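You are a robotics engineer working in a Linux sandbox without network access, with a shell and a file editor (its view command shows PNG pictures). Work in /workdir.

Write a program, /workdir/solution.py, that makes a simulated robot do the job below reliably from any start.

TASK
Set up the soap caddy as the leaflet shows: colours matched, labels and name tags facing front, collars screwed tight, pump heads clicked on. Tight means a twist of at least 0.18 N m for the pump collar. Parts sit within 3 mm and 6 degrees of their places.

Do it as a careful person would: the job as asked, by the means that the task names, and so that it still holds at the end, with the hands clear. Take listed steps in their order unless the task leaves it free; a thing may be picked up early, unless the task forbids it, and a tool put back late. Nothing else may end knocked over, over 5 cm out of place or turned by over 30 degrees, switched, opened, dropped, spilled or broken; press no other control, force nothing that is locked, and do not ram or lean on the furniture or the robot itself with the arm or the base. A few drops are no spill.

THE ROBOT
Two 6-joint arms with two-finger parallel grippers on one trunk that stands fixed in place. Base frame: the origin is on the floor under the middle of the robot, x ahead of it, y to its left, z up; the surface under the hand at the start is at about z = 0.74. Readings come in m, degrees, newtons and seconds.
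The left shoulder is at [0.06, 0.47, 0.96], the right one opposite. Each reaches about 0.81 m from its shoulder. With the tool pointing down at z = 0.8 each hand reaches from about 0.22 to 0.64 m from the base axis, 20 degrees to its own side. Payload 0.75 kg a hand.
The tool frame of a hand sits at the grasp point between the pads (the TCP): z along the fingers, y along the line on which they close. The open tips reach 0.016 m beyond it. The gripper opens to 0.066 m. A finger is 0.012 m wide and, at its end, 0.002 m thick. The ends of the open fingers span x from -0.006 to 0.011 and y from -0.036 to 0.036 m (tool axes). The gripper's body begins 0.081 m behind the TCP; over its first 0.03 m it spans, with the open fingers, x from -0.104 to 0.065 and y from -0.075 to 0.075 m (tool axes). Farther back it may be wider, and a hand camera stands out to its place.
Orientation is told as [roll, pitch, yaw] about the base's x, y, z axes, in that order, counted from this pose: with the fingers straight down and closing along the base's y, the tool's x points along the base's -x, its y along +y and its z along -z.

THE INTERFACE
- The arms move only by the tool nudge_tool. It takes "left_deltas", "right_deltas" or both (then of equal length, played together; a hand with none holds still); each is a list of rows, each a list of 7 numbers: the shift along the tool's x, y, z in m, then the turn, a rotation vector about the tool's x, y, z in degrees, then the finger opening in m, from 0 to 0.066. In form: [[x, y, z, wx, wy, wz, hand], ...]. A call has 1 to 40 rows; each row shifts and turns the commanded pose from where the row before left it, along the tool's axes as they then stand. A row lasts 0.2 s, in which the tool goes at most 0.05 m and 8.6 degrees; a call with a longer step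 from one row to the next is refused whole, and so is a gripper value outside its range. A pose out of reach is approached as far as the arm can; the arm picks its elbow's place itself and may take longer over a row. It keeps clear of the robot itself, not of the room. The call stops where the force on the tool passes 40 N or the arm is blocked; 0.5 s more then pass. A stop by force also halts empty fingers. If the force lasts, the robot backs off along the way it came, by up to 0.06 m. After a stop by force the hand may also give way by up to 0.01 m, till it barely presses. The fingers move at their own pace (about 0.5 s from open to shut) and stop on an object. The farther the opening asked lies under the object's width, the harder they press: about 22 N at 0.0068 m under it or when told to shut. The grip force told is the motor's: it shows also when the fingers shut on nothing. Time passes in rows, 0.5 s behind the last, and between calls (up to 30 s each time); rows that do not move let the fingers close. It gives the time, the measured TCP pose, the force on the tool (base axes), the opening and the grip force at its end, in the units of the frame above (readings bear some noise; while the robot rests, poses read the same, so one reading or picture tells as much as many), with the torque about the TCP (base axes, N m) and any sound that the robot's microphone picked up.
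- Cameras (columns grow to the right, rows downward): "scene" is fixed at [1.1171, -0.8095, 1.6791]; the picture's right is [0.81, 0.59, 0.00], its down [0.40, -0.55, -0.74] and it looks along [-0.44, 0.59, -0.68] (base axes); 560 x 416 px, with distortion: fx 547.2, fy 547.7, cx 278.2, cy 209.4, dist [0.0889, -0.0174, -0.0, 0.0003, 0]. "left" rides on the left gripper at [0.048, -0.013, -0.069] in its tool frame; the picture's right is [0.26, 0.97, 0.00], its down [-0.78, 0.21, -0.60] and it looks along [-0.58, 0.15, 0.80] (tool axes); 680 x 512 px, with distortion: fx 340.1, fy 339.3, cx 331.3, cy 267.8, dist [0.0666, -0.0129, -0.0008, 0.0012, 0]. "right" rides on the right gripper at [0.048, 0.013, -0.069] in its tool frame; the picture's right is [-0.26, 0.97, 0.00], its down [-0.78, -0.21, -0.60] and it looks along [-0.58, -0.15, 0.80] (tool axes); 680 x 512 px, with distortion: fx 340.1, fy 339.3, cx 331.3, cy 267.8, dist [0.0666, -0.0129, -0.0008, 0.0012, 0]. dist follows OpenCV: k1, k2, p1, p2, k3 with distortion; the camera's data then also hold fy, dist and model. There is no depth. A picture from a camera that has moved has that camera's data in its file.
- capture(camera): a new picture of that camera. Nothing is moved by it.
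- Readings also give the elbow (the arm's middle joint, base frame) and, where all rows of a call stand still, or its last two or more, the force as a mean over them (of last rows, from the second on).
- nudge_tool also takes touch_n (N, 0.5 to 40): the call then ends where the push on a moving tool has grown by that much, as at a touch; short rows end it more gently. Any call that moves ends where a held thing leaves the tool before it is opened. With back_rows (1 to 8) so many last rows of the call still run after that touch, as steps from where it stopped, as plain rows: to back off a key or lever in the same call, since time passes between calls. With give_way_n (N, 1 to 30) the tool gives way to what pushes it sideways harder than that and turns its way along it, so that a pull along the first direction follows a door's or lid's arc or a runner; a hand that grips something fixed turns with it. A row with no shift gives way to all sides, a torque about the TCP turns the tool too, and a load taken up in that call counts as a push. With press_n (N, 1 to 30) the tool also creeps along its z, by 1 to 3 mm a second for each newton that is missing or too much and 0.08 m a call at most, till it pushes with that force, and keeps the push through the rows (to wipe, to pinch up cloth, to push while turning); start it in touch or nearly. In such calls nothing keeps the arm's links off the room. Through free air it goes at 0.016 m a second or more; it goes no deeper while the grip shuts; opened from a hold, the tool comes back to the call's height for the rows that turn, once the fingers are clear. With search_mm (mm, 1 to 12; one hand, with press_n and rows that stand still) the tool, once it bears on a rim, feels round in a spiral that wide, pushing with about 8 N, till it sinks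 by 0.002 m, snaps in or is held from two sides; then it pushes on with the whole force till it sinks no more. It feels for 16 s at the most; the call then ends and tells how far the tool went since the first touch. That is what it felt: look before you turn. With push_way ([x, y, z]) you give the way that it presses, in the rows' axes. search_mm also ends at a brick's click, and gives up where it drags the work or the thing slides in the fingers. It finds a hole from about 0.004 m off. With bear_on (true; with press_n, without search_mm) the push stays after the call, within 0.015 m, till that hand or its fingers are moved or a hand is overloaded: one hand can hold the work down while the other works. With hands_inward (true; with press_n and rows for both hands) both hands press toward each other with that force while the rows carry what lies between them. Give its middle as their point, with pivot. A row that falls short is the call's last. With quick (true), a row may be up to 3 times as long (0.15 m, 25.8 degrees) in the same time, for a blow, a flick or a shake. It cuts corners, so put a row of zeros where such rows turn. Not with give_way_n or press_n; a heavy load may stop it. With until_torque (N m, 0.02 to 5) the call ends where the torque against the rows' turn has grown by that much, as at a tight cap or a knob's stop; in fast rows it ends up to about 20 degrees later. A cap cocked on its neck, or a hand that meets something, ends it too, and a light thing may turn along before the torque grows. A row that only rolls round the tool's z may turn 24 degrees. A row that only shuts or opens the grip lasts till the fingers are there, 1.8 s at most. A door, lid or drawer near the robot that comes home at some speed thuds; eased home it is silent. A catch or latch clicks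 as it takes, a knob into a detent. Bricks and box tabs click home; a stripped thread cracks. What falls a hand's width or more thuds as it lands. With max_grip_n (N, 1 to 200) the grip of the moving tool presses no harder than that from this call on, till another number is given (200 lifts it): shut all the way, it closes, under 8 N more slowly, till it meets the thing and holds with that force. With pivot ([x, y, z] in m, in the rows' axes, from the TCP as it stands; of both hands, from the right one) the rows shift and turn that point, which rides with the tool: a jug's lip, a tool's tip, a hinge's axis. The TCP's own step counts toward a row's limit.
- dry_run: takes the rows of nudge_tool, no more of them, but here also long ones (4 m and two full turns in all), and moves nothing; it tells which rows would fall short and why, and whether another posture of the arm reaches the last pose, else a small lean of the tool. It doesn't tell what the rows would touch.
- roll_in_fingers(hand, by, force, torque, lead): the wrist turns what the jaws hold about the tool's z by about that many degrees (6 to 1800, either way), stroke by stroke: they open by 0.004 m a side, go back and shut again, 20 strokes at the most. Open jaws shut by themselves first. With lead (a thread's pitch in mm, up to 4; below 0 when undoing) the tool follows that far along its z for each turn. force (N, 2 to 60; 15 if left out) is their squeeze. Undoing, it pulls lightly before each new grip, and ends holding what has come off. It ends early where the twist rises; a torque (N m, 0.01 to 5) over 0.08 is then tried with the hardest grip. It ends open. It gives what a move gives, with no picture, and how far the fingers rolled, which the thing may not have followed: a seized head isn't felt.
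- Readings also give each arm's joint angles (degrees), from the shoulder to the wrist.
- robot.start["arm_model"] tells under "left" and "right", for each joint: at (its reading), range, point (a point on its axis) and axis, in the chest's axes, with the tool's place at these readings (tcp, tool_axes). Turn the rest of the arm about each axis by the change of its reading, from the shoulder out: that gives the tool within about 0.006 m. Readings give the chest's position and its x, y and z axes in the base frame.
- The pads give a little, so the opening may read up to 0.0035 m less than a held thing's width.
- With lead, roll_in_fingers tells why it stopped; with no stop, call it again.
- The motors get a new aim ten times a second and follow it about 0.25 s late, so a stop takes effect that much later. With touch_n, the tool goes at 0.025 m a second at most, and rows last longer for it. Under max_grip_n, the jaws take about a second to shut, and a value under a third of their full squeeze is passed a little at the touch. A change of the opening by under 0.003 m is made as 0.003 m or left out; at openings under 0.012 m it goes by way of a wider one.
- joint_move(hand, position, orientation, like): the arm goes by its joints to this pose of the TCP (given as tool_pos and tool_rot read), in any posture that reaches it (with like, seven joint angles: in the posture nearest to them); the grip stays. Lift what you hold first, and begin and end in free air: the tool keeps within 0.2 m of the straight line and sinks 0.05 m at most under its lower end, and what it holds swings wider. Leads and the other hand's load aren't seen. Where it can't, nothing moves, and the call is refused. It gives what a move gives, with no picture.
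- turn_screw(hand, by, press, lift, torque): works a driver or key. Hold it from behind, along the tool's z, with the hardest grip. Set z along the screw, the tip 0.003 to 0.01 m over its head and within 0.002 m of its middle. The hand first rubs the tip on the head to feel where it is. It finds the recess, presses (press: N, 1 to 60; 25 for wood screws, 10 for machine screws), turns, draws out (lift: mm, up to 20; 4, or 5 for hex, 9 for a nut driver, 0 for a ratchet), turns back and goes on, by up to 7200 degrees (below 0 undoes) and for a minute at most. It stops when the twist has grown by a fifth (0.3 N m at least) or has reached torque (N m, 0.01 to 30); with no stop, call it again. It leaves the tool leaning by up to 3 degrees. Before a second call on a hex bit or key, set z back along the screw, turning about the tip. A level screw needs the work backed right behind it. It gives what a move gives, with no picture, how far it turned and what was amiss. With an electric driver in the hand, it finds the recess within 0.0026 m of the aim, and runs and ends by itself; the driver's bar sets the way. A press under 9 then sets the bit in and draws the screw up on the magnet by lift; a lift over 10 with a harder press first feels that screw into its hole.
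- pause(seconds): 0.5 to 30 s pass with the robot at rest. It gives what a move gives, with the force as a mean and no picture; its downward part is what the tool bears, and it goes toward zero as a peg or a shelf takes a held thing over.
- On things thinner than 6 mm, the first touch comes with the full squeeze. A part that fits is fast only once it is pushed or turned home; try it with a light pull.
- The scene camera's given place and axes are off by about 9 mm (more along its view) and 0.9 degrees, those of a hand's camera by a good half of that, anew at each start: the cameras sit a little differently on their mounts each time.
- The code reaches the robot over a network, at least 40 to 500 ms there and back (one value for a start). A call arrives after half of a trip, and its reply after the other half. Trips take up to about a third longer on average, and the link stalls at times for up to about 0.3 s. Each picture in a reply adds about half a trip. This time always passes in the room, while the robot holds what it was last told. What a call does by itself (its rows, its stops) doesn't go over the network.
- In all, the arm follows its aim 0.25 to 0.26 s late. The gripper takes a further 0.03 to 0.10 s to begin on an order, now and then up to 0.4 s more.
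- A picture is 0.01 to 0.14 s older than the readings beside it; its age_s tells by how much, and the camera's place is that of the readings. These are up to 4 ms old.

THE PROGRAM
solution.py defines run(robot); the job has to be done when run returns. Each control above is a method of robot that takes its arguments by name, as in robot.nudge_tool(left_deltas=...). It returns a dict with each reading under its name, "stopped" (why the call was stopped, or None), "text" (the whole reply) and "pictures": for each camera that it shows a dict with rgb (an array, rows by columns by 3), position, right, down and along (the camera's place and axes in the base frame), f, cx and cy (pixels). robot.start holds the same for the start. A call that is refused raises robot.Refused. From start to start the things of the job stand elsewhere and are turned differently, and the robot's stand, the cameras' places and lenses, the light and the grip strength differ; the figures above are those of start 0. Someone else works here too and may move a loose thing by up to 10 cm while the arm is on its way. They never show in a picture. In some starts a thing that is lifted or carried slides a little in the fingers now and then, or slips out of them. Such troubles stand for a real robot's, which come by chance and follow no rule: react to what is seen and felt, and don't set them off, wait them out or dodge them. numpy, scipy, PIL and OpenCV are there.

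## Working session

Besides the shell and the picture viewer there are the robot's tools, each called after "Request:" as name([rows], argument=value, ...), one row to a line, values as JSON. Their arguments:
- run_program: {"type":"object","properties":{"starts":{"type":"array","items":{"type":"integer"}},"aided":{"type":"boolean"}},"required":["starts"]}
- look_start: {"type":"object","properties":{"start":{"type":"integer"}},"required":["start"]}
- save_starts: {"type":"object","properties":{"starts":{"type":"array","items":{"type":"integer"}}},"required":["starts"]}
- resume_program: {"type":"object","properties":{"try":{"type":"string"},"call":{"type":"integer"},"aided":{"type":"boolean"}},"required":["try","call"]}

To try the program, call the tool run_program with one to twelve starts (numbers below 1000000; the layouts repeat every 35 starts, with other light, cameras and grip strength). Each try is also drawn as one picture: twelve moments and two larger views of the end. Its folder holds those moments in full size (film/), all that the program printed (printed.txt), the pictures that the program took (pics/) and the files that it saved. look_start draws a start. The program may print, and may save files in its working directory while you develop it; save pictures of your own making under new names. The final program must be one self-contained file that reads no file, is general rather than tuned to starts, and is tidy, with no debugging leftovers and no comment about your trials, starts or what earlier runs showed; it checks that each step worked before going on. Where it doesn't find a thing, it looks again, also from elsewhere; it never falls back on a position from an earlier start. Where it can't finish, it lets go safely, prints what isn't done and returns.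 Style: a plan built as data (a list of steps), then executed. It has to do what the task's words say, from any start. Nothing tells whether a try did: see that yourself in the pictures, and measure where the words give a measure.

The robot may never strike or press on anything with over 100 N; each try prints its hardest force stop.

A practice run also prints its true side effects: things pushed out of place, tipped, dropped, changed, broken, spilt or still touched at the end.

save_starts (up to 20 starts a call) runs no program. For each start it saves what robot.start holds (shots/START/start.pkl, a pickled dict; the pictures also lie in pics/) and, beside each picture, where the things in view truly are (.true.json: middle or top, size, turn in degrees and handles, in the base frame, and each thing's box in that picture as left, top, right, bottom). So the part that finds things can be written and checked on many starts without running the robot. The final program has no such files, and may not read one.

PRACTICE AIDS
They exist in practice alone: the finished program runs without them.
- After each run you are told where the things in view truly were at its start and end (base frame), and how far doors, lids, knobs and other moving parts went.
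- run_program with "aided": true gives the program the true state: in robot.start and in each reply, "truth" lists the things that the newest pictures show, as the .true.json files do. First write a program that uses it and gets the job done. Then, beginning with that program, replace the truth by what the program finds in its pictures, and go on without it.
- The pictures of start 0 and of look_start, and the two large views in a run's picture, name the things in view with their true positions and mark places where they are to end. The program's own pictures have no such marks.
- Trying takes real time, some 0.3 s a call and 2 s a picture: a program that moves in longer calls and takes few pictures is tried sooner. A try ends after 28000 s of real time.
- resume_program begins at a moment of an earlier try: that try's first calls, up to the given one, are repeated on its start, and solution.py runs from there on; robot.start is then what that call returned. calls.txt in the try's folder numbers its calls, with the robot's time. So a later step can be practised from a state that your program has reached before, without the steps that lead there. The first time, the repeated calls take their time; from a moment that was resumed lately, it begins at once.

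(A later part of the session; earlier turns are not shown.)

```bash
cd /workdir; cat dev/j_holds.py
```

```text
# ---------------------------------------------------------------------- choosing an arm and a hold

ALL_ROUND = range(0, 360, 15)
GRIPS = {
    "pocket": [((0, y, CADDY_TOP), ALL_ROUND, 0.0, 19, 0) for y in (-7, 0, 7)],
    "head top": [((0, 0, 21), ALL_ROUND, 0.0, -1, 0)],
    "tag": [((0, 0, 30), (0, 180), 44.0, 4, 0), ((0, 0, 30), (90, 270), 4.2, 4, 0)],
    "bottle": [((0, 0, 112.5), ALL_ROUND, 23.4, 3, 0)],
    "pump": [((0, 0, 122), ALL_ROUND, 13.2, 4, 0)],
    "collar": [((0, 0, 9), ALL_ROUND, 31.0, 4, 0)],
    "clip": [((0, 0, 8), (0, 180), 21.8, 3, 0), ((-1.5, 0, 8), (32, 135, 148, 160, 200, 212, 225, 328), 25.5, 4, 3)],
    "head": [((0, 0, 9), [a + b for a in (0, 180) for b in range(-45, 46, 15)], 23.6, 4, 0)],
}
HOVER, APPROACH, RELAY_COST, PASS_COST = 35.0, 60.0, 2.0, 3.5
STROKE_STEP, STROKE_OPENING, CADDY_GYRATION = 5, 42.0, 68.0
Hold = namedtuple("Hold", "tool point width opening cost")
Leg = namedtuple("Leg", "arm hold site cost passes", defaults=((),))


class Site(namedtuple("Site", "base seat way")):
    """A thing's pose on a base (or in the world), and the straight way by which it leaves, in its own axes."""

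    @property
    def frame(self):
        return self.base.frame @ self.seat if self.base else self.seat


def hold_at(point, axes, width, depth, cost):
    """A hold in a thing's frame: the point between the pads lies at a depth behind the fingers' tips."""
    return Hold(pose(point - axes @ (FINGERTIP - depth * UP), axes), np.array(point), width,
                min(width + 18, 60) if width else 0, cost)


HOLDS = {kind: [hold_at(point, leaning(lean, azimuth, camera_up), width, depth,
                        cost + (lean / (35 if kind == "bottle" and not camera_up else 60)) ** 2)
                for point, azimuths, width, depth, cost in grips
                for azimuth, lean, camera_up in itertools.product(azimuths, range(0, 73, 6), (False, True))]
         for kind, grips in GRIPS.items()}
PASSING_HOLDS = [hold_at((0, 0, 18) - axes[:, 2] * (0, 14, 10), axes, 4.2, 4, 0)
                 for axes in (leaning(lean, 90, False) for lean in range(90, 271, 30))]


def hold_costs(arm, room, holds, sites, checked=True):
    """What it costs an arm to have a thing at each site with each hold; endless where it can't."""
    stops = np.array([[site.frame, site.frame @ pose(site.way), raised(site.frame, HOVER)] for site in sites])
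    joints, costs = arm.solve(stops[:, None] @ np.array([hold.tool for hold in holds])[:, None])
    twist = np.ptp(joints, axis=2).max(-1)
    costs = np.where(twist < 1.2, costs.max(-1) + 0.5 * twist ** 2, np.inf) + [hold.cost for hold in holds]
    openings = np.array([hold.opening for hold in holds])
    for opening in set(openings) if checked else ():
        pairs = np.argwhere(np.isfinite(costs) & (openings == opening))
        for batch in np.array_split(pairs, len(pairs) // 500 + 1) if len(pairs) else ():
            balls = arm.balls(joints[tuple(batch.T)][:, :2].reshape(-1, 6), opening)
            links, hand = [room.gaps(part, enough).reshape(-1, 2).min(1)
                           for part, enough in zip(np.split(balls, [LINK_BALLS], axis=1), (12.0, 1.0))]
            costs[tuple(batch.T)] += np.where(np.minimum(links, hand) < 0, np.inf, 0.03 * (12 - links) ** 2)
    return costs


def usable(holds, costs, most):
    """The holds that can be used and their costs; of those that differ in azimuth alone, the cheapest few."""
    counts, picks = Counter(), []
    for k in np.argsort(costs)[:np.isfinite(costs).sum()]:
        sort = (holds[k].width, *holds[k].tool[2, :3].round(2))
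        counts[sort] += 1
        picks += [k] * (counts[sort] <= most)
    return [holds[k] for k in picks], costs[picks]


def best_legs(choices, room, sites, checked=True):
    """For each site the cheapest leg, out of choices of an arm, its holds and what they cost elsewhere."""
    legs = [Leg(None, None, site, np.inf) for site in sites]
    for arm, holds, elsewhere in choices:
        if holds:
            for k, costs in enumerate(hold_costs(arm, room, holds, sites, checked) + elsewhere):
                if costs.min() < legs[k].cost:
                    legs[k] = Leg(arm, holds[costs.argmin()], sites[k], costs.min())
    return legs


def plan_carry(arms, room, holds, source, goals, rests):
    """The first leg of the best way from the source to one of the goals, directly or by one of the rests
    where the thing can be put down and taken anew. Its cost is endless if there is no way."""
    fetch = [(arm, holds, hold_costs(arm, room, holds, [source])[0]) for arm in arms]
    direct = best_legs([(arm, *usable(holds, costs, 24)) for arm, _, costs in fetch], room, goals)
    best = min(direct, key=lambda leg: leg.cost)
    if best.cost < RELAY_COST + 2:
        return best
    fetch = [(arm, *usable(holds, costs, 2)) for arm, _, costs in fetch]
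    bring = [(arm, *usable(holds, hold_costs(arm, room, holds, goals[:1])[0], 2)) for arm in arms]
    rests = rests()
    hopes = [sum(leg.cost for leg in legs) + RELAY_COST
             for legs in zip(best_legs(fetch, room, rests, False), best_legs(bring, room, rests, False))] if rests else []
    order = [k for k in np.argsort(hopes) if np.isfinite(hopes[k])]
    while order and hopes[order[0]] < best.cost - 0.3:
        sites, order = [rests[k] for k in order[:60]], order[60:]
        for first, second in zip(best_legs(fetch, room, sites), best_legs(bring, room, sites)):
            if first.cost + second.cost + RELAY_COST < best.cost:
                best = first._replace(cost=first.cost + second.cost + RELAY_COST)
    return best


def easiest(arms, room, kind, site):
    return best_legs([(arm, HOLDS[kind], 0) for arm in arms], room, [site])[0]


def plan_passes(first, last):
    """The leg on which a tag goes from one leg's arm and hold to another's, from hand to hand in the air."""
    if not (first.arm and last.arm):
        return Leg(None, None, last.site, np.inf)

    def crowding(holds):
        ways = np.array([hold.tool[:3, 2] for hold in (first.hold, *holds, last.hold)])
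        return (ways[1:] * ways[:-1]).sum(1).max()

    others = min(itertools.product(PASSING_HOLDS, repeat=1 if first.arm is last.arm else 2), key=crowding)
    return Leg(first.arm, first.hold, last.site, first.cost + last.cost + PASS_COST, (*others, last.hold))


def plan_meeting(giver, room, hold):
    """The joint angles at which an arm best offers what it has, for the other arm to take with a hold; or None."""
    taker, chance, count = giver.other, np.random.default_rng(0), 6000
    middle = (giver.shoulder.frame[1, 3] + taker.shoulder.frame[1, 3]) / 2
    frames = np.tile(np.eye(4), (count, 1, 1))
    frames[:, :3, :3] = Rotation.from_quat(chance.normal(size=(count, 4))).as_matrix()
    frames[:, :3, 3] = chance.uniform((-30, middle - 60, 130), (60, middle + 60, 230), (count, 3))
    (giving, costs), (taking, more) = [
        arm.solve(frames[:, None] @ np.array([tool, tool @ pose(-APPROACH * UP)]))
        for arm, tool in ((giver, inverse(giver.held.local)), (taker, hold.tool))]
    costs = costs.max(1) + more.max(1) + 0.05 * ((giving[:, 0] - giver.joints) ** 2).sum(1)
    costs += 2 * (np.ptp(giving, axis=1).max(1) + np.ptp(taking, axis=1).max(1))
    for k in np.argsort(costs)[:np.isfinite(costs).sum()]:
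        hands = giver.balls(giving[k], giver.hold.opening), taker.balls(taking[k], hold.opening)
        if room.gaps(np.array(hands)).min() > 20 and Room([], hands[0][0]).gaps(hands[1]).min() > 0:
            return giving[k, 0]
    return None


def free_spots(room, kind, frames):
    """Sites at those of the frames where a thing stands free, however it is turned."""
    reach = np.linalg.norm(SHAPES[kind].start[:, :2], axis=1).max()
    skin = np.vstack([circle(radius, z)[::2] for radius in (reach, reach / 2, 0)
                      for z in np.arange(9, SHAPES[kind].start[:, 2].max() + 25, 14)])
    gaps = room.gaps(np.array([np.c_[carry(frame, skin), np.full(len(skin), 8.5)] for frame in frames]))
    return [Site(None, frame @ upright(0, 0, 0, yaw), 25 * UP) for frame, gap in zip(frames, gaps) if gap > 0
            for yaw in range(0, 360, 30)]


def plan_stroke(arms, room, centre):
    """The arm and the tool poses, STROKE_STEP apart, for the longest easy clockwise turn of a collar."""
    best, count = (0, None, None), 360 // STROKE_STEP
    for arm, lean, camera_up in itertools.product(arms, range(0, 61, 6), (False, True)):
        tools = np.array([pose(centre + 8 * UP - axes @ (FINGERTIP - 4 * UP), axes) for axes in (
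            leaning(lean, -STROKE_STEP * k, camera_up) for k in range(count))])
        joints, costs = arm.solve(tools)
        costs = np.maximum(costs, arm.solve(raised(tools, HOVER))[1])
        able = np.isfinite(costs)
        if able.any():
            costs[able] += np.where(room.gaps(arm.balls(joints[able], STROKE_OPENING), enough=2.0) > 0, 0, np.inf)
        costs[np.abs(joints - np.roll(joints, 1, axis=0)).max(1) > 0.3] = np.inf
        for first in np.flatnonzero(np.isfinite(costs)):
            span = (first + np.arange(count // 2 + 1)) % count
            span = span[np.isfinite(costs[span].cumsum())]
            worth = (len(span) - 1) / (1 + 0.5 * costs[span].mean() + (lean / 60) ** 2)
            if worth > best[0]:
                best = (worth, arm, pose(-centre) @ tools[span])
    return best[1:]


def pocket_holds():
    """The holds in which shut fingers fit into a pocket, each with how far they may go from there toward
    its walls at -x and -y, and toward those at +x and +y."""
    blades = np.vstack([np.linspace(*solid, 60).reshape(-1, 3) for solid in fingers(0, [BLADE]).solids])
    holds = []
    for hold in HOLDS["pocket"]:
        inside = carry(hold.tool, blades)
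        inside = inside[inside[:, 2] < CADDY_TOP, :2]
        if np.abs(inside).max() < POCKET_HALF - 2.5 and tilt_of(hold.tool) > 131:
            holds.append((hold, -POCKET_HALF - inside.min(0), POCKET_HALF - inside.max(0)))
    return holds


def pulls_toward(caddy, target):
    """Pulls at the caddy's pockets: how far off the target each leaves it, the pocket and the pull in the
    caddy's axes, the walls that the fingers bear on, and the caddy's pose after it."""
    wanted = step_between(np.eye(4), inverse(caddy.frame) @ target)[[0, 1, 5]] * [1, 1, CADDY_GYRATION]
    for pocket in np.array([(POCKET_X, y) for y in (-PITCH, 0, PITCH)]):
        walls = np.zeros(2)
        for _ in range(3):
            x, y = pocket + POCKET_HALF * walls
            effect = np.linalg.pinv([[1, 0, -y / CADDY_GYRATION], [0, 1, x / CADDY_GYRATION]])
            pull = np.linalg.lstsq(effect, wanted, rcond=None)[0]
            walls = np.sign(pull) * (np.abs(unit(pull)) > 0.4)
        for share in (1, 0.75, 0.55, 0.4, 0.25):
            step = share * effect @ pull
            end = caddy.frame @ upright(*step[:2], 0, np.degrees(step[2] / CADDY_GYRATION))
            if abs(step[2]) < 0.35 * CADDY_GYRATION:
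                yield size(wanted - step), pocket, share * pull, walls, upright(*end[:2, 3], 0, yaw_of(end))


def plan_pull(arms, room, caddy, target):
    """The best pull of the caddy toward a pose: its leg, the fingers' way to the pocket's wall, the pull
    from there, and the caddy's pose after it."""
    rim = skin_of("caddy", np.eye(4), 4.0)
    rim, holds, best = rim[np.abs(rim[:, 2] - 8) < 2], pocket_holds(), (np.inf,)

    def clearance(frame):
        return room.gaps(np.c_[carry(frame, rim), np.zeros(len(rim))][None])[0]

    for left_over, pocket, pull, walls, end in sorted(pulls_toward(caddy, target), key=lambda option: option[0]):
        if left_over < best[0] and clearance(end) > min(2, clearance(caddy.frame)):
            site = Site(caddy, upright(*pocket, 0), np.r_[pull + 12 * walls, 0])
            leg = best_legs([(arm, [hold for hold, _, _ in holds], 0) for arm in arms], room, [site])[0]
            if left_over + 2 * leg.cost < best[0]:
                slack = next(np.where(walls > 0, high, low) * abs(walls) for hold, low, high in holds if hold is leg.hold)
                best = (left_over + 2 * leg.cost, leg, np.r_[slack, 0], np.r_[pull, 0], end)
    if not np.isfinite(best[0]):
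        raise Trouble("the caddy is out of reach")
    return best[1:]
```

```bash
cd /workdir; cat dev/k_hands.py
```

```text
# ---------------------------------------------------------------------- taking things and putting them

def sliding(shift, turn):
    """The doubt, in the tool's axes, of a thing that may have slid between the pads."""
    return spread((shift, 0.1 * shift, shift), (0.3 * turn, turn, 0.3 * turn))


Fit = namedtuple("Fit", "base seat way entry enough lift sight corner lean", defaults=(None, None))
FITS = {
    "tag": Fit("caddy", (SLOT_X, 0, 20), UP, 14, 3, 28, 10, (2, 22), (3, 8)),
    "bottle": Fit("caddy", (POCKET_X, 0, 8), UP, 26, 4, 40, 25, (23, 23), (7, 7)),
    "pump": Fit("bottle", (0, 0, 7.5), UP, 111.5, 4, 125, 45),
    "collar": Fit("bottle", (0, 0, 115.7), UP, 35, 9, 25, 0),
    "clip": Fit("bottle", (0, 0, 123.8), np.array([1.0, 0, 0]), 18, 3, 40, 6),
    "head": Fit("bottle", (0, 0, 136.9), UP, 13.6, 9.6, 25, 0),
}
COLLAR_HOME, THREAD_PITCH, FIRM_TWIST = 107.8, 3.175, 0.23
SEATED_DOUBTS = {"tag": flat(0.3, 0.5), "bottle": flat(0.3, 0.5), "pump": spread((1, 1, 0.2), (0.7, 0.7, 0)),
                 "collar": spread((0.3, 0.3, 1.5), (2, 2, 0)), "clip": flat(1.5, 4),
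                 "head": spread((0.3, 0.3, 1), (0.5, 0.5, 4))}
LEAN_IN = [(-3, -4, 4, 1), (-3, -4, -2.5, 1), (3.5, -4, -4, 1), (2.5, 3.5, -4.5, 1), (1.5, 2.5, -11, 0.2)]


class Hands(Finder):
    """What the arms do with any kind of thing."""

    def sighted(self, arm, thing, is_sure=False):
        """Look at a thing; a faint match will do if there is little doubt that it is there."""
        if self.look(arm).get(thing, 0) < (0.3 if is_sure or thing.is_faint else 0.5):
            thing.missed = DOUBTFUL
            raise Trouble(f"the {thing} is not where it was")

    def grasp(self, arm, thing, hold, way):
        """Come to a thing from a way off, in the world's axes, and shut the fingers on it."""
        arm.opening = hold.opening
        self.travel(arm, arm.solve(pose(way) @ thing.frame @ hold.tool)[0], [arm.solve(thing.frame @ hold.tool)[0]])
        self.sighted(arm, thing)
        arm.line(pose(12 * unit(way)) @ thing.frame @ hold.tool)
        self.sighted(arm, thing, is_sure=True)
        arm.reach(thing.frame @ hold.tool, 1.2)
        self.look(arm)
        arm.grip(0)
        if abs(arm.width + 1 - hold.width) > 2.5:
            thing.missed = DOUBTFUL
            raise Trouble(f"the fingers did not get a proper hold of the {thing}")
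        if not arm.other.held:
            thing.last_site = Site(thing.parent, thing.local, FITS[thing.kind].lift * UP)
        thing.attach(arm.tool)
        arm.held, arm.hold = thing, hold
        self.centre_in_fingers(arm)
        arm.hold = hold._replace(tool=inverse(thing.local))

    def take(self, arm, thing, hold):
        """Grip a thing and lift it out of where it stands."""
        self.grasp(arm, thing, hold, HOVER * UP)
        start = arm.frame
        arm.free_spot = carry(raised(start, FITS[thing.kind].lift), FINGERTIP)
        arm.line(raised(start, 12), pace=6, free=False)
        arm.line(raised(start, FITS[thing.kind].lift), pace=15, free=False)
        self.see_held(arm)

    def hand_over(self, giver, hold):
        """Pass what an arm holds to the other arm."""
        thing, joints = giver.held, plan_meeting(giver, self.room(), hold)
        if joints is None:
            raise Trouble(f"the {thing} cannot be passed from hand to hand")
        self.travel(giver, joints)
        self.see_held(giver)
        thing.loosen(sliding(2, 2), giver.hold.point)
        self.grasp(giver.other, thing, hold, -APPROACH * (thing.frame @ hold.tool)[:3, 2])
        print('      passed', state(giver), state(giver.other))
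        giver.held, giver.free_spot = None, carry(giver.frame, FINGERTIP - APPROACH * UP)
        giver.grip(giver.hold.opening)
        giver.back_out()
        self.see_held(giver.other)

    def centre_in_fingers(self, arm):
        """Shut fingers have the thing midway between them, and square to their pads."""
        thing, point = arm.held, carry(arm.held.local, arm.hold.point)
        aslant = np.degrees(thing.local[1, 2])
        thing.loosen(spread((0.5, 0.5 + abs(point[1]), 0.5), (1 + abs(aslant), 1, 3)), arm.hold.point)
        rows = thing.rows_against(arm.tool, carry(thing.frame, arm.hold.point))
        self.belief.measure(np.array([rows[1], np.cross(thing.local[:3, 2], (0, 1, 0)) @ rows[3:]]),
                            -np.array([point[1], thing.local[1, 2]]), np.diag([0.2, 0.01]) ** 2)

    def see_held(self, arm, watchers=()):
        """Measure anew how a thing sits in the fingers, where it may have slid. The farther it would have
        to have slid, the better the pictures have to match."""
        thing, shots = arm.held, [self.shot(each) for each in (*watchers, arm)]
        for shot in shots:
            self.fit(shot, [other for other in self.things if other is not thing])
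        kept, fits, points = self.belief.keep(), [], np.array([(0, 0, 0), arm.hold.point])
        for start, shift, turn in ((None, 0.5, 0.7), (None, 4, 5), (None, 8, 15), (inverse(arm.hold.tool), 1.5, 2)):
            self.belief.restore(kept)
            if start is not None:
                thing.put(arm.tool, start, spread(0.4, 0.5))
            before = carry(thing.local, points)
            thing.loosen(sliding(shift, turn), arm.hold.point)
            for shot in shots:
                self.fit_together(shot, [thing], 0.0)
            outlines = [outline for outline in (shot.outline(thing) for shot in shots) if len(outline) >= 12]
            slid = max(map(size, carry(thing.local, points) - before))
            fits.append((np.mean([outline.match() for outline in outlines] or 0) - 0.01 * (shift + slid), self.belief.keep()))
        match, best = max(fits, key=lambda fit: fit[0])
        self.belief.restore(best)
        dbg_held(self, arm, shots, [round(f[0], 2) for f in fits], inhand(arm))
        if match < 0.25:
            raise Trouble(f"the {thing} cannot be made out in the fingers")

    def let_go(self, arm):
        """Take the load off, open the fingers and lift them clear."""
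        arm.relax()
        arm.held.attach(None)
        arm.held = None
        arm.grip(arm.hold.opening)
        arm.line(raised(arm.frame, HOVER), pace=10)

    def watch(self, worker, point, later):
        """Bring the other arm's camera to look at a point from across the worker's own line of sight.
        Returns the arms that watch now: that one, or none."""
        sight = point - (worker.shoulder.frame @ chain(later[0])[6] @ worker.camera.local)[:3, 3]
        joints = self.viewpoint(worker.other, point, 160, 25, [sight, sight * (1, 1, 0)], later, spare=45)
        path = None if joints is None else route(worker.other, self.room(worker.other), joints)
        if not path:
            return []
        worker.other.opening = OPEN
        worker.other.fly(path)
        return [worker.other]

    def tool_for(self, arm, base, seat, out, aside=(0, 0)):
        """The tool's pose at which the held thing is a way out of its seat, and aside of it.
        A clip tips so easily between the fingers that the hand does not follow its tipping."""
        way, held = FITS[arm.held.kind].way, arm.held.local
        if arm.held.kind == "clip":
            held = pose(carry(held, arm.hold.point), arm.hold.tool[:3, :3].T) @ pose(-arm.hold.point)
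        shift = out * way + aside[0] * np.cross((0, 1, 0), way) + (0, aside[1], 0)
        return base.frame @ pose(shift) @ seat @ inverse(held)

    def way_out(self, thing, base, seat):
        """How far a thing is from its seat, along the way by which it goes in."""
        return ((inverse(base.frame) @ thing.frame)[:3, 3] - seat[:3, 3]) @ FITS[thing.kind].way

    def line_up(self, arm, base, seat):
        """Bring the held thing just before its seat, and measure how the two stand to each other.
        Returns the arms that watch."""
        fit = FITS[arm.held.kind]
        joints = arm.solve(np.array([self.tool_for(arm, base, seat, out) for out in (fit.entry + 8, 0)]))[0]
        hover = arm.solve(raised(self.tool_for(arm, base, seat, fit.entry + 8), 20))[0]
        self.travel(arm, hover, joints)
        watchers = self.watch(arm, carry(base.frame @ seat, fit.entry * fit.way + fit.sight * UP), joints)
        self.see_held(arm, watchers)
        arm.line(self.tool_for(arm, base, seat, fit.entry + 8), pace=8)
        sights = [self.look(arm)]
        print('      own', rel(arm.held, base, seat), inhand(arm), err(self, arm.held))
        for watcher in watchers:
            arm.held.loosen(sliding(1.5, 1.5) + spread(0.3, 0.7), arm.hold.point)
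            sights.append(self.look(watcher))
            print('      obs', rel(arm.held, base, seat), inhand(arm), err(self, arm.held))
        if max((sight[base] for sight in sights if base in sight), default=1) < 0.25 and not base.is_faint:
            base.missed = self.caddy.missed = DOUBTFUL
            raise Trouble(f"the {base} is not where it was")
        return watchers

    def lean_in(self, arm, base, seat, attempt):
        """Dip one corner of the held thing into its opening, slide it against the walls and straighten it."""
        thing, fit = arm.held, FITS[arm.held.kind]
        options = []
        for signs in itertools.product((-1, 1), repeat=2):
            corner, tools = np.r_[np.multiply(signs, fit.corner), 0], []
            for x, y, out, lean in LEAN_IN:
                axes = spin(np.radians(lean * np.array([-signs[1] * fit.lean[1], signs[0] * fit.lean[0], 0])))
                place = corner + np.r_[np.multiply(signs, (x, y)), fit.entry + out]
                tools.append(base.frame @ seat @ pose(place, axes) @ pose(-corner) @ inverse(thing.local))
            joints, costs = arm.solve(np.array(tools))
            gap = self.room(arm, without=[base]).gaps(arm.balls(joints), enough=8.0).min()
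            options.append((costs.max() - 0.5 * gap, tools))
        options.sort(key=lambda option: option[0])
        options = [tools for cost, tools in options if cost <= options[0][0] + 1.5]
        first, *others = options[attempt % len(options)]
        arm.line(first, pace=6)
        arm.glide(*others)
        print('      lean', rel(thing, base, seat))
        if self.way_out(thing, base, seat) > fit.entry - 5:
            self.jiggle(arm, others[-1])

    def jiggle(self, arm, tool):
        """Free a thing that has stuck on its way in: bear on it, turning it to and fro as it circles a little."""
        middle = (tool @ arm.held.local)[:3, 3]
        arm.glide(*[pose(middle) @ upright(np.cos(turn), np.sin(turn), 0, 2.5 * np.sin(turn)) @ pose(-middle) @ tool
                    for turn in np.radians(range(90, 721, 90))], tool, pace=3.0)
        self.caddy.loosen(flat(0.7, 0.7))
        print('      jiggled', mm(arm.miss(tool, arm.held.local[:3, 3])))

    def push_home(self, arm, base, seat):
        """Lower the held thing into its seat, and press lightly. Stop if it stands on something on the way."""
        thing = arm.held
        for out in np.arange(0, self.way_out(thing, base, seat) - 8, 24)[::-1]:
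            arm.line(self.tool_for(arm, base, seat, out), pace=6, free=False)
            if self.way_out(thing, base, seat) > out + 10:
                return
        arm.press(self.tool_for(arm, base, seat, 0), -2.5 * UP, thing.local[:3, 3])
        if self.way_out(thing, base, seat) > 2.5:
            self.jiggle(arm, self.tool_for(arm, base, seat, -1))

    def slide_on(self, arm, base, seat):
        """Slide the held clip round the stem, but not so far that the bottle leans. Stop if a prong catches."""
        point = arm.held.local[:3, 3]
        mouth, midway, home = [raised(self.tool_for(arm, base, seat, out), 1.5) for out in (15, 7, 0.6)]
        arm.reach(mouth, 0.9, point)
        print('      mouth', rel(arm.held, base, seat))
        arm.line(midway, pace=3)
        print('      midway', rel(arm.held, base, seat))
        if size(arm.miss(midway, point)[:2]) < 3:
            arm.reach(home, 0.9, point)
        print('      slid', rel(arm.held, base, seat), state(arm))

    def press_on(self, arm, base, seat):
        """Press the held head onto the spigot, harder and harder till it snaps or the fingers would slide."""
        head, entry = arm.held, FITS["head"].entry
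        arm.reach(self.tool_for(arm, base, seat, entry + 3), 1.0, head.local[:3, 3])
        print('      reach', rel(head, base, seat))
        arm.line(self.tool_for(arm, base, seat, entry - 4), pace=4, free=False)
        print('      down', rel(head, base, seat))
        aside = np.zeros(2)
        for force in (3, 6, 9, 12):
            out = self.way_out(head, base, seat)
            if head.is_fast or (force > 6 and out > entry - 2.5):
                break
            aside -= (inverse(base.frame) @ head.frame)[:2, 3]
            arm.press(self.tool_for(arm, base, seat, max(out - 3, 0), aside), -force * UP, head.local[:3, 3])
            print('      press', force, rel(head, base, seat), state(arm), yaws(self, arm.other))
            head.is_fast = "snap" in arm.reply["text"]
        if not head.is_fast:
            arm.grip(0)
            head.is_fast = "snap" in arm.reply["text"]

    def insert(self, arm, base, seat):
        """Put the held thing into its seat, and see that it is there."""
        thing, fit = arm.held, FITS[arm.held.kind]
        way = base.frame[:3, :3] @ fit.way
        for attempt in range(4):
            watchers = self.line_up(arm, base, seat)
            if fit.corner:
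                self.lean_in(arm, base, seat, attempt)
            if not fit.corner or self.way_out(thing, base, seat) < fit.entry - 5:
                {"clip": self.slide_on, "head": self.press_on}.get(thing.kind, self.push_home)(arm, base, seat)
                if thing.is_fast:
                    return
                self.see_held(arm, watchers)
                print('      home', rel(thing, base, seat), state(arm), err(self, thing))
                if self.way_out(thing, base, seat) < fit.enough:
                    return
            arm.line(pose((fit.entry + 10 - self.way_out(thing, base, seat)) * way) @ arm.frame, pace=6, free=False)
        raise Trouble(f"the {thing} does not go into its place")

    def touch(self, thing, holds, way):
        """Bring shut fingers, in the best of some holds, to a way off a thing. Returns the arm and the hold."""
        arm, hold, *_ = best_legs([(arm, holds, 0) for arm in self.arms.values()], self.room(without=[thing]),
                                  [Site(None, thing.frame, way)])[0]
        if arm is None:
            raise Trouble(f"the {thing} is out of reach")
        arm.opening = 0.0
        self.travel(arm, arm.solve(raised(thing.frame @ pose(way) @ hold.tool, 25))[0], [arm.solve(thing.frame @ hold.tool)[0]])
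        self.sighted(arm, thing)
        arm.reach(thing.frame @ pose(way) @ hold.tool, 1.0)
        return arm, hold

    def click(self, head):
        """Push on the top of a head with the fingers' tips, harder and harder till it snaps or is seen to be home."""
        def is_home():
            return head.local[2, 3] < FITS["head"].seat[2] + 1.3

        head.loosen(spread((0.1, 0.1, 2), (0, 0, 3)))
        arm, hold = self.touch(head, HOLDS["head top"], 4 * UP)
        start = head.frame @ hold.tool
        arm.line(start, pace=4, free=False)
        for force in (4, 8, 12) if is_home() else (4, 8, 12, 15, 18):
            sunk = max(arm.miss(start, FINGERTIP)[2], 0)
            arm.press(raised(start, -sunk - 1), -force * UP)
            print('      click', force, mm(arm.miss(start, FINGERTIP)), state(arm))
            head.is_fast = "snap" in arm.reply["text"]
            if head.is_fast:
                break
        arm.relax()
        arm.back_out()
        head.loosen(spread((0.1, 0.1, 3), (0, 0, 3)))
        self.sighted(arm, head)
        print('   clicked', head.is_fast, rel(head, head.parent))
        head.is_fast = head.is_fast or is_home()
        if not head.is_fast:
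            raise Trouble("the head does not click on")

    def leave_in(self, arm, base, seat):
        """Let go of the held thing in its seat, and see how it sits."""
        thing = arm.held
        self.let_go(arm)
        self.caddy.loosen(flat(0.3, 0.2))
        thing.put(base, seat, SEATED_DOUBTS[thing.kind])
        self.sighted(arm, thing, is_sure=True)
        print('   seated', rel(thing, base, seat), err(self, thing), self.robot.calls, yaws(self, arm))

    def straighten(self, thing, site):
        """Take hold of a thing that sits askew, and bring it to its place without lifting it."""
        arm, hold, *_ = easiest(self.arms.values(), self.room(without=[thing]), thing.kind, site._replace(way=UP))
        if arm is None:
            raise Trouble(f"the {thing} sits askew and is out of reach")
        print('== straighten', thing, rel(thing, site.base, site.seat))
        self.grasp(arm, thing, hold, HOVER * UP)
        is_clip = thing.kind == "clip"
        arm.reach(raised(self.tool_for(arm, site.base, site.seat, 0.6 * is_clip), is_clip), 0.9, thing.local[:3, 3])
        self.leave_in(arm, site.base, site.seat)

    def set_down(self, arm, site):
        """Stand the held thing on an open surface."""
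        thing = arm.held
        self.travel(arm, arm.solve(site.frame @ pose(site.way) @ inverse(thing.local))[0])
        self.see_held(arm)
        arm.line(raised(site.frame, 6) @ inverse(thing.local), pace=6)
        arm.glide(raised(site.frame, -2.5) @ inverse(thing.local))
        place = upright(*thing.frame[:2, 3], site.frame[2, 3], yaw_of(thing.frame))
        self.let_go(arm)
        thing.put(None, place, flat(1.5, 2))
        self.sighted(arm, thing)

    def tighten(self, collar):
        """Screw a collar down stroke by stroke. Near its end the turn goes in small steps, till the twist is firm."""
        bottle = collar.parent
        arm, stroke = plan_stroke(self.arms.values(), self.room(without=[collar]), carry(bottle.frame, COLLAR_HOME * UP))
        if arm is None:
            raise Trouble("no arm can turn the collar")
        print('   stroke', arm.side, len(stroke), 180 - tilt_of(stroke[0]))
        sinking = THREAD_PITCH * STROKE_STEP / 360

        def path(lower=0.0):
            return list(arm.solve(np.array([pose(collar.frame[:3, 3] - lower * (0.5 + k * sinking) * UP) @ tool
                                            for k, tool in enumerate(stroke)]))[0])

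        arm.opening = STROKE_OPENING
        self.travel(arm, arm.solve(pose(collar.frame[:3, 3] + HOVER * UP) @ stroke[0])[0], later=path())
        self.sighted(arm, collar)
        arm.line(pose(collar.frame[:3, 3]) @ stroke[0], pace=8)
        idle, steps_left, is_tight = [], (collar.local[2, 3] - COLLAR_HOME) / sinking, False
        while not is_tight and steps_left > -60:
            self.sighted(arm, collar)
            turn, done = path(lower=1.0), 0
            arm.grip(0)
            while abs(arm.width + 1 - HOLDS["collar"][0].width) < 2.5 and done < len(turn) - 1 and not is_tight:
                count = int(np.clip(steps_left - 7, 1, len(turn) - 1 - done))
                arm.follow(turn[done + 1:done + count + 1], free=False, start=turn[done])
                done, steps_left = done + count, steps_left - count
                is_tight = arm.twist() > FIRM_TWIST + np.clip(np.median(idle or [0.1]), 0.02, 0.1)
                idle.append(arm.twist())
            arm.relax()
            arm.grip(STROKE_OPENING)
            collar.local[2, 3] = COLLAR_HOME + max(steps_left, 0) * sinking
            if not done:
                break
            if not is_tight:
                arm.follow(path()[done::-1])
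        arm.line(raised(arm.frame, HOVER), pace=10)
        collar.loosen(spread((0.1, 0.1, 2), 0))
        self.sighted(arm, collar)
        print('   tightened', is_tight, round(steps_left), np.array(idle), rel(collar, bottle), err(self, collar))
        if not is_tight or collar.local[2, 3] > COLLAR_HOME + 3:
            raise Trouble("the collar is not tight")
        collar.is_fast = True

    def drag(self, target):
        """Give the caddy one pull toward a pose, with shut fingers in a pocket."""
        caddy = self.caddy
        leg, slack, pull, end = plan_pull(self.arms.values(), self.room(without=[caddy]), caddy, target)
        arm, tool = leg.arm, leg.site.seat @ leg.hold.tool
        arm.opening = 0.0
        self.travel(arm, arm.solve(raised(caddy.frame @ tool, HOVER))[0])
        self.sighted(arm, caddy)
        arm.line(caddy.frame @ tool, pace=10)
        arm.free_spot, caddy.missed = None, DOUBTFUL
        arm.line(caddy.frame @ pose(slack) @ tool, pace=6, free=False)
        arm.shove(caddy.frame @ pose(slack + pull) @ tool, FINGERTIP)
        arm.relax()
        back = pose(-0.6 * caddy.frame[:3, :3] @ slack) @ arm.frame
        arm.line(back, raised(back, HOVER), pace=10)
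        caddy.put(None, end, flat(4 + 0.1 * size(pull), 2 + 0.06 * size(pull)))
        print('   drag', desc(leg, caddy), leg.hold.point, slack, pull, 'predicted', mm(step_between(target, caddy.frame)))
        self.locate(caddy)
```

```bash
cd /workdir; cat dev/h_cell.py dev/i_find.py dev/e_parts.py
```

```text
# ---------------------------------------------------------------------- the table and what is on it

PARKED = joints_for(pose((330, 0, 110), TOOL_DOWN))[0]


class Thing(Body):
    """A part of the kit. It is lost while its place is not known, and missed by pictures that should show it."""

    def __init__(self, belief, kind, local, doubt, colour=None):
        super().__init__(belief, None, local, doubt, SHAPES[kind], TONES.get(colour or kind))
        self.kind, self.colour, self.missed = kind, colour, 0
        self.lost = self.is_fast = self.is_faint = False
        self.last_site = self.next_site = None

    def __str__(self):
        return f"{self.colour} {self.kind}" if self.colour else self.kind


def flat(shift, turn):
    """The doubt of something that stands on a level surface."""
    return spread((shift, shift, 0.05), (0.05, 0.05, turn))


class Cell:
    """The robot, the kit, and looking at the kit."""

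    def __init__(self, robot, kit):
        """kit: the pose of the world's frame in the robot's base frame, roughly."""
        self.robot, self.belief = robot, Belief()
        self.stand = Body(self.belief, None, inverse(kit), spread(0, 0))
        self.stand.loosen(spread((14, 14, 3), (0.2, 0.2, 0.9)), kit[:3, 3])
        self.arms = {side: Arm(robot, self.belief, self.stand, side) for side in SIGN}
        for side, arm in self.arms.items():
            arm.other = self.arms["left" if side == "right" else "right"]
        self.things = [Thing(self.belief, kind, frame, spread(*doubt)) for kind, frame, doubt in FIXTURES]
        for kind, colour in LOOSE_PARTS:
            self.things.append(Thing(self.belief, kind, np.eye(4), spread(0, 0), colour))
            self.things[-1].lost = True
        self.caddy, = self.all("caddy")

    def all(self, kind, colour=None):
        return [thing for thing in self.things if thing.kind == kind and colour in (None, thing.colour)]

    def ground(self, x, y):
        """The height of the surface at a spot."""
        return TRAY_FLOOR * any((np.abs(carry(inverse(tray.frame), (x, y, 0))[:2]) < TRAY_HALF).all()
                                for tray in self.all("tray"))

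    def spots(self, xs, ys):
        return [upright(x, y, self.ground(x, y)) for x in xs for y in ys]

    def shot(self, arm):
        view = View(self.robot.capture(camera=arm.side)["pictures"][arm.side])
        return Shot(view, arm.camera, [(arm.tool, 1.0), (arm.other.tool, 2.0), (arm.other.palm, 4.0)], self.things)

    def fit(self, shot, things):
        """Fit things to a picture, first those whose places are well known, then the others one by one.
        Returns how well each that should show there matches."""
        doubts = {thing: thing.doubt_against(thing.parent) for thing in things
                  if thing.kind != "holder" and not thing.lost and shot.may_show(thing) and len(shot.outline(thing)) >= 12}
        known = [thing for thing in doubts if doubts[thing] < 1.3]
        matches = self.fit_together(shot, known, 0.6 if known and known[0].doubt_against(shot.camera) > 6 else 0.45)
        for thing in sorted(doubts, key=doubts.get):
            if thing not in matches and (doubts[thing] < 3 or shot.share_shown(thing) > 0.55):
                matches.update(self.fit_together(shot, [thing], 0.45 if doubts[thing] < 3 else 0.65))
        for thing, match in matches.items():
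            if match > 0.5:
                thing.missed = 0
            elif match < 0.3 and (thing.kind, thing.colour) in LOOSE_PARTS and shot.share_shown(thing) > 0.6:
                thing.missed += 1
        return matches

    def fit_together(self, shot, things, least):
        kept, matches = self.belief.keep(), {}
        while things:
            matches.update(settle(self.belief, shot, things))
            worst = min(matches[thing] for thing in things)
            if worst > least:
                break
            self.belief.restore(kept)
            things = [thing for thing in things if matches[thing] > min(least, worst + 0.15)]
        return matches

    def look(self, arm, things=None):
        self.last_shot = self.shot(arm)
        return self.fit(self.last_shot, self.things if things is None else things)

    def room(self, arm=None, without=(), later=()):
        """What is in an arm's way: the things, and the other arm where it is and will later be."""
        things = [thing for thing in self.things if thing not in without
                  and not any(thing.rides_on(each.tool) for each in self.arms.values())]
        if arm is None:
            return Room(things)
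        balls = arm.other.balls(np.array([arm.other.joints, *later])).reshape(-1, 4)
        tips = np.r_[carry(arm.other.frame, FINGERTIP), 25]
        return Room(things, np.vstack([balls[balls[:, 3] > 7], tips]) + [0, 0, 0, 8])

    def travel(self, arm, joints, later=()):
        """Take an arm to joint angles by a clear route. The other arm makes way if it stands in that
        route, or where the arm will be later."""
        room = self.room(arm)
        is_free = Room([], room.balls).gaps(arm.balls(np.array([joints, *later]))).min() > 10
        path = route(arm, room, joints) if is_free or arm.other.held else None
        if path is None and not arm.other.held:
            self.park(arm.other)
            path = route(arm, self.room(arm), joints)
        if path is None:
            raise Trouble(f"no clear route for the {arm.side} arm")
        arm.fly(path)

    def park(self, arm):
        path = route(arm, self.room(arm), PARKED)
        if path is None:
            raise Trouble(f"the {arm.side} arm cannot get out of the way")
        arm.fly(path)

    def viewpoint(self, arm, point, distance, rise, across=(), later=(), spare=15.0):
        """Joint angles from which an arm's camera sees a point, as near as may be to a distance and an
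        angle of rise, and square to the lines in across; None if there are none. spare: how near the
        point the line of sight may pass through things."""
        grid = np.array(list(itertools.product(distance * np.array([0.8, 1, 1.25, 1.6]), range(10, 90, 11),
                                               range(0, 360, 20), range(0, 360, 45))))
        far, up, around, roll = grid.T
        axes = Rotation.from_euler("ZYZ", np.c_[around, -90 - up, roll], degrees=True).as_matrix() @ about("x", -8)
        back = np.c_[np.cos(np.radians(around)), np.sin(np.radians(around)), np.tan(np.radians(up))]
        cameras = np.tile(np.eye(4), (len(grid), 1, 1))
        cameras[:, :3, :3], cameras[:, :3, 3] = axes, point + far[:, None] * unit(back)
        joints, costs = arm.solve(cameras @ inverse(arm.camera.local))
        costs += 6 * np.log(far / distance) ** 2 + ((up - rise) / 20) ** 2 + 0.15 * ((joints - arm.joints) ** 2).sum(1)
        costs += 5 * sum((unit(back) @ unit(line)) ** 2 for line in across)
        order = np.argsort(costs)[:np.isfinite(costs).sum()]
        room, screens = self.room(arm, later=later), self.room(arm, [thing for thing in self.things if thing.lost], later)
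        for batch in np.array_split(order, len(order) // 60 + 1) if len(order) else ():
            sight = point + np.linspace(spare, far[batch] - 20, 20).T[..., None] * unit(back[batch])[:, None]
            clear = (room.gaps(arm.balls(joints[batch]), 100.0) > arm.berth + 1) & \
                (screens.gaps(np.concatenate([sight, np.zeros(sight.shape[:2] + (1,))], -1)) > 0)
            if clear.any():
                return joints[batch[clear.argmax()]]
        return None


# ---------------------------------------------------------------------- finding things

TABLE_HEIGHT, DOUBTFUL = 740.0, 2
SCANNED_YAWS = {"caddy": range(-60, 61, 6), "bottle": range(-45, 45, 15), "tag": range(-90, 90, 15),
                "clip": range(0, 360, 15), "head": range(0, 360, 15), "collar": [0], "pump": []}
LOOKOUTS = [(50, -290), (50, 290), (30, 0)] + [(x, y) for x in (180, -40) for y in (-400, -140, 140, 400)]
Print = namedtuple("Print", "x half_width heights plain_heights contrast faces")
PRINTED = {"bottle": Print(25.0, 12, (49, 88), (40, 96), 0.22, 4), "tag": Print(2.0, 15, (26, 28), (21, 33), 0.12, 2)}


class NotFound(Exception):
    """Something was searched for in vain."""


def square(half, pitch):
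    """Points on a level grid about the origin."""
    line = np.arange(pitch / 2 - half, half, pitch)
    return np.stack(np.meshgrid(line, line, [0.0]), -1).reshape(-1, 3)


def scan(shot, body, centre, offsets, yaws, blur=2.0):
    """Try an upright body at offsets from a centre. Returns the best share of its outline on edges, and the pose."""
    best = (0.0, None)
    for yaw in yaws:
        outline = shot.whole_outline(body, upright(*centre, yaw), max(body.shape.radius / 8, 4))
        if len(outline) > 5:
            pixels = shot.view.project(outline.seen + (offsets @ shot.camera.frame[:3, :3])[:, None])
            scores = outline.scores(pixels, blur) / len(outline)
            if scores.max() > best[0]:
                best = (scores.max(), upright(*(centre + offsets[scores.argmax()]), yaw))
    return best


def find_kit(picture):
    """The pose of the kit in the robot's base frame, from its two trays in the scene's picture; or None."""
    belief, view = Belief(), View(picture)
    shot = Shot(view, Body(belief, None, view.stated, spread(6, 0.6)))
    shape = Shape([[carry(frame, ring) for ring in SHAPES["tray"].solids[0]] for kind, frame, _ in FIXTURES[:2]])
    trays = Body(belief, None, np.eye(4), flat(40, 3), shape, TONES["tray"])
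    trays.local = scan(shot, trays, np.array([520, 0, TABLE_HEIGHT]), square(260, 6.5), range(-15, 16, 3))[1]
    adjust(belief, shot, [trays], (4, 3, 2, 1.4, 1))
    return trays.frame if shot.outline(trays).match() > 0.4 else None


def print_contrast(shot, thing, frame):
    """How much brighter the front face is where its print belongs than where it is plain; 0 if not in view."""
    x, half, *strips, _, _ = PRINTED[thing.kind]
    frame = inverse(shot.camera.frame) @ frame
    points = carry(frame, [[(x, y, z) for y in np.linspace(-half, half, 15) for z in heights] for heights in strips])
    pixels = shot.view.project(points)
    clear = (shot.view.shows(pixels) & unscreened(points.reshape(-1, 3), shot.screens(thing)).reshape(2, -1)).all(0)
    if clear.mean() < 0.5 or unit(points[0, 0]) @ frame[:3, 0] > -0.2:
        return 0.0
    return np.subtract(*sample(shot.view.tones, pixels)[:, clear, 0].mean(1))


class Finder(Cell):
    """Finding where things stand."""

    @property
    def missing(self):
        return [thing for thing in self.things if thing.lost and thing.kind != "holder"]

    def nearest_arm(self, point):
        """The arm to look at a point with: a free one if there is one."""
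        return min(self.arms.values(), key=lambda arm: size(arm.shoulder.frame[:3, 3] - point) + 1e3 * bool(arm.held))

    def locate(self, thing):
        """Look at a thing from one side after another, ever less sure of its place; then search for it."""
        middle, sights = carry(thing.frame, thing.shape.middle), []
        arm = self.nearest_arm(middle)
        for attempt, arm in enumerate((arm, arm, arm.other)):
            joints = self.viewpoint(arm, middle, 130 + thing.shape.radius, 60, sights[-1:], spare=thing.shape.radius)
            if joints is not None and not arm.held:
                arm.opening = OPEN
                self.travel(arm, joints)
                if self.look(arm).get(thing, 0) > 0.6:
                    return
                sights.append(middle - arm.camera.frame[:3, 3])
                thing.loosen(flat(3 * (attempt + 1), 4 * (attempt + 1)))
        thing.lost, thing.missed = True, 0
        self.find_lost(middle[:2])

    def review(self):
        """Make sure of the things that pictures have cast doubt on. One that has not moved just shows faintly."""
        for thing in self.things:
            if thing.missed >= DOUBTFUL and not thing.lost and not any(arm.held is thing for arm in self.arms.values()):
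                print('   review', thing)
                before = thing.frame
                self.locate(thing)
                thing.is_faint = size(step_between(before, thing.frame)[:3]) < 2
        self.find_lost()

    def find_lost(self, near=None):
        """Search the table, from a spot on if one is given, till nothing is missing."""
        spots = LOOKOUTS if near is None else [near] + sorted(LOOKOUTS, key=lambda spot: size(spot - near))
        for spot in spots:
            if self.missing:
                self.survey(spot)
        if self.missing:
            raise NotFound("not found: " + ", ".join(map(str, self.missing)))

    def survey(self, spot):
        """Look at a spot of the table from several sides, and seek the lost things in these pictures."""
        point, shots = np.r_[spot, 15.0], []
        arm = self.nearest_arm(point)
        try:
            for distance, rise, across in ((330, 70, []), (260, 55, [(0, 1, 0)]), (260, 60, [(1, 0, 0)])):
                joints = self.viewpoint(arm, point, distance, rise, across, spare=140)
                if joints is not None:
                    arm.opening = 0.0 if arm.held else OPEN
                    self.travel(arm, joints)
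                    self.look(arm)
                    shots.append(self.last_shot.frozen())
            absent = set()
            for thing in self.missing:
                if str(thing) not in absent and not self.seek(thing, point, shots):
                    absent.add(str(thing))
            dbg_survey(self, shots)
        finally:
            if shots:
                self.belief.drop_from(shots[0].camera)

    def seek(self, thing, point, shots):
        """Scan pictures for a thing about a point, and test the likeliest poses in all of them."""
        room = self.room(without=self.missing + self.all("tray") + self.all("holder"))
        kept, best = self.belief.keep(), (0.6, None)
        for shot in shots:
            hits = []
            for centre in point + square(180, 90):
                centre[2], offsets = self.ground(*centre[:2]), square(45, 3)
                offsets = offsets[room.gaps(np.c_[centre + offsets + 12 * UP, np.full(len(offsets), 8)][:, None]) > 0]
                if len(offsets) and (centre - shot.camera.frame[:3, 3]) @ shot.camera.frame[:3, 2] > 120:
                    hits.append(scan(shot, thing, centre, offsets, SCANNED_YAWS[thing.kind]))
            for score, frame in sorted(hits, key=lambda hit: -hit[0])[:4]:
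                if score > 0.2:
                    match = self.test(thing, frame, shots)
                    print('      hit', thing, round(score, 2), round(match, 2), thing.frame[:3, 3], round(yaw_of(thing.frame)))
                    if match > best[0]:
                        best = (match, self.belief.keep())
                    self.belief.restore(kept)
            if best[0] > 0.75:
                break
        if best[1]:
            self.belief.restore(best[1])
            thing.loosen(flat(1.5, 2))
            if thing.kind in PRINTED:
                self.face_front(thing, shots)
        return not thing.lost

    def test(self, thing, frame, shots):
        """Put a thing at a pose, fit it to the pictures that show it, and tell how well they bear it out."""
        frame[2, 3] = self.ground(*frame[:2, 3])
        thing.put(None, frame, flat(3, 6))
        thing.lost = False
        shots = [shot for shot in shots if shot.may_show(thing) and shot.share_shown(thing) > 0.5]
        for shot in shots:
            self.fit_together(shot, [thing], 0.0)
        outlines = [shot.outline(thing) for shot in shots]
        return sum(outline.match() * len(outline) for outline in outlines) / (sum(map(len, outlines)) + 8)

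    def face_front(self, thing, shots):
        """Of a thing's like faces, make that one its front which has the print."""
        mark = PRINTED[thing.kind]
        frames = [thing.local @ upright(0, 0, 0, 360 * k / mark.faces) for k in range(mark.faces)]
        contrasts = [max(print_contrast(shot, thing, frame) for shot in shots) for frame in frames]
        print('      print', thing, np.array(contrasts))
        if max(contrasts) > contrasts[0] + mark.contrast:
            thing.local = frames[np.argmax(contrasts)]


# ---------------------------------------------------------------------- the kit

COLOURS = ("teal", "orange", "purple")
TONES = {"teal": unit([0, -1, 0.1]), "orange": unit([0, 0.8, -0.6]), "purple": unit([0, 0.3, 0.95]),
         "caddy": unit([0, 0.75, -0.65]), "tray": unit([0, 0.75, -0.65]), "head": -BRIGHT}
PITCH, POCKET_X, POCKET_HALF, SLOT_X, CADDY_TOP = 72.0, -10.0, 25.4, 35.1, 34.0
TRAY_HALF, TRAY_FLOOR, BOTTLE_TOP = (150.0, 135.0), 4.0, 119.0
FIXTURES = [("tray", upright(50, y, 0), ((0.3, 0.3, 0.05), 0.05)) for y in (-290, 290)] + [
    ("leaflet", np.eye(4), ((2, 2, 0.05), (0.05, 0.05, 0.5))),
    ("rack", upright(-62, 290, 0), ((0.5, 0.5, 0.05), (0.05, 0.05, 0.2))),
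    *[("pump", upright(-62, 290 + y, 8), ((1.5, 1.5, 0.2), (1, 1, 0))) for y in (-PITCH, 0, PITCH)]]
LOOSE_PARTS = [("caddy", None), *itertools.product(("bottle", "tag", "clip"), COLOURS),
               *itertools.product(("head", "collar", "holder"), [None] * 3)]


def kit_shapes():
    slab = box(-45.2, 45.2, -112.2, 112.2, 0, CADDY_TOP)
    holes = [ring for y in (-PITCH, 0, PITCH) for ring in (
        rounded(POCKET_HALF, POCKET_HALF, 6.1, CADDY_TOP, POCKET_X, y),
        box(SLOT_X - 2.2, SLOT_X + 2.2, y - 22.3, y + 22.3, 0, CADDY_TOP)[1])]
    label = np.array([(25, 16.8, 92.3), (25, -16.8, 92.3), (25, -16.8, 44.8), (25, 16.8, 44.8)])
    nozzle = [circle(radius, x)[:, [2, 0, 1]] + [0, 0, z] for radius, x, z in ((5.3, 8, 16.9), (3.05, 39.5, 14.2))]
    prong = np.array([(5.3, 10.9), (-8.4, 10.9), (-11.3, 9.8), (-7.3, 7.15), (6.5, 7.15)])
    corner = np.array([(11.6, 6), (5.3, 10.9), (6.5, 7.15)])
    sheet = [np.array([(x, 210.3, z), (x - 2, 210.3, z), (x - 2, -210.3, z), (x, -210.3, z)])
             for x, z in ((-99.5, 4.4), (-251.3, 265.1))]
    return {
        "caddy": Shape([slab], [(slab[1], 1)] + [(ring, -1) for ring in holes]),
        "tray": Shape([[rounded(*TRAY_HALF, 11.8, z) for z in (0, 9.8)]]),
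        "rack": Shape([box(-17.1, 17.1, -112.2, 112.2, 114.4, 118.4)], creases=True),
        "holder": Shape([box(-4, 4, -24, 24, 0, 12)]),
        "leaflet": Shape([sheet]),
        "bottle": Shape([[rounded(25, 25, 9.5, 0), rounded(25, 25, 9.5, 97.9), circle(13, 105)],
                         turned((11.7, 103), (11.7, BOTTLE_TOP))], [(circle(9.6, BOTTLE_TOP), -1), (label, 1)]),
        "tag": Shape([box(-2, 2, -22, 22, 0, 36)], creases=True),
        "pump": Shape([turned((12.1, 111.5), (12.1, 113.1)), turned((6.6, 113.1), (6.6, 128.5)),
                       turned((3.9, 128.5), (3.9, 142), (3.1, 143)), turned((2, 70), (8, 83.4), (8, 111.5)),
                       turned((2, 0), (2, 70))], [(circle(12.1, 113.1), 0)]),
        "collar": Shape([turned((15.8, 0), (15.8, 14.8), (15.1, 16))], [(circle(6.5, 16), 0), (circle(15.1, 16), 0)]),
        "head": Shape([turned((11.8, 0), (11.8, 16)), turned((13, 16), (13, 18.9), (11, 21)), nozzle]),
        "clip": Shape([prism(piece[::way] * [1, way], 0, 12) for piece in (prong, corner) for way in (1, -1)]
                      + [prism([(11.6, 6), (6.5, 7.15), (6.5, -7.15), (11.6, -6)], 0, 12),
                         box(10.6, 24.7, -3.6, 3.6, 0, 12)]),
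    }


SHAPES = kit_shapes()


def block(half_x, half_y, low, high, radius=0.0, x=0.0, y=0.0, slope=0.0):
    """An upright block with rounded sides, as its frame, its half sizes and the sides' radius."""
    return (pose((x, y, 0), about("y", slope)) @ upright(0, 0, (low + high) / 2),
            np.array([half_x, half_y, (high - low) / 2]), radius)


def rod(radius, low, high):
    return block(radius, radius, low, high, radius)


BULK = {
    "caddy": [block(45.2, 112.2, 0, CADDY_TOP)],
    "tray": [block(150, 135, -20, TRAY_FLOOR)] + [rim for way in (1, -1) for rim in (
        block(2, 135, 0, 10, x=148 * way), block(150, 2, 0, 10, y=133 * way))],
    "holder": [block(6, 26, 0, 12)],
    "rack": [block(17.1, 112.2, 0, 118.4)],
    "leaflet": [block(5, 213, 0, 309, x=-98, slope=-30.2)],
    "bottle": [block(25, 25, 0, 101, 6), rod(12, 101, BOTTLE_TOP)],
    "tag": [block(2.1, 22, 0, 36)],
    "pump": [rod(2, 0, 70), rod(8, 70, 111.5), rod(12.1, 111.5, 113.1), rod(6.6, 113.1, 128.5), rod(3.9, 128.5, 143)],
    "collar": [rod(15.8, 0, 16)],
    "head": [rod(13, 0, 21), block(15, 4.5, 11, 21, x=25)],
    "clip": [block(11.5, 10.9, 0, 12), block(7, 3.6, 0, 12, x=17.7)],
}
```

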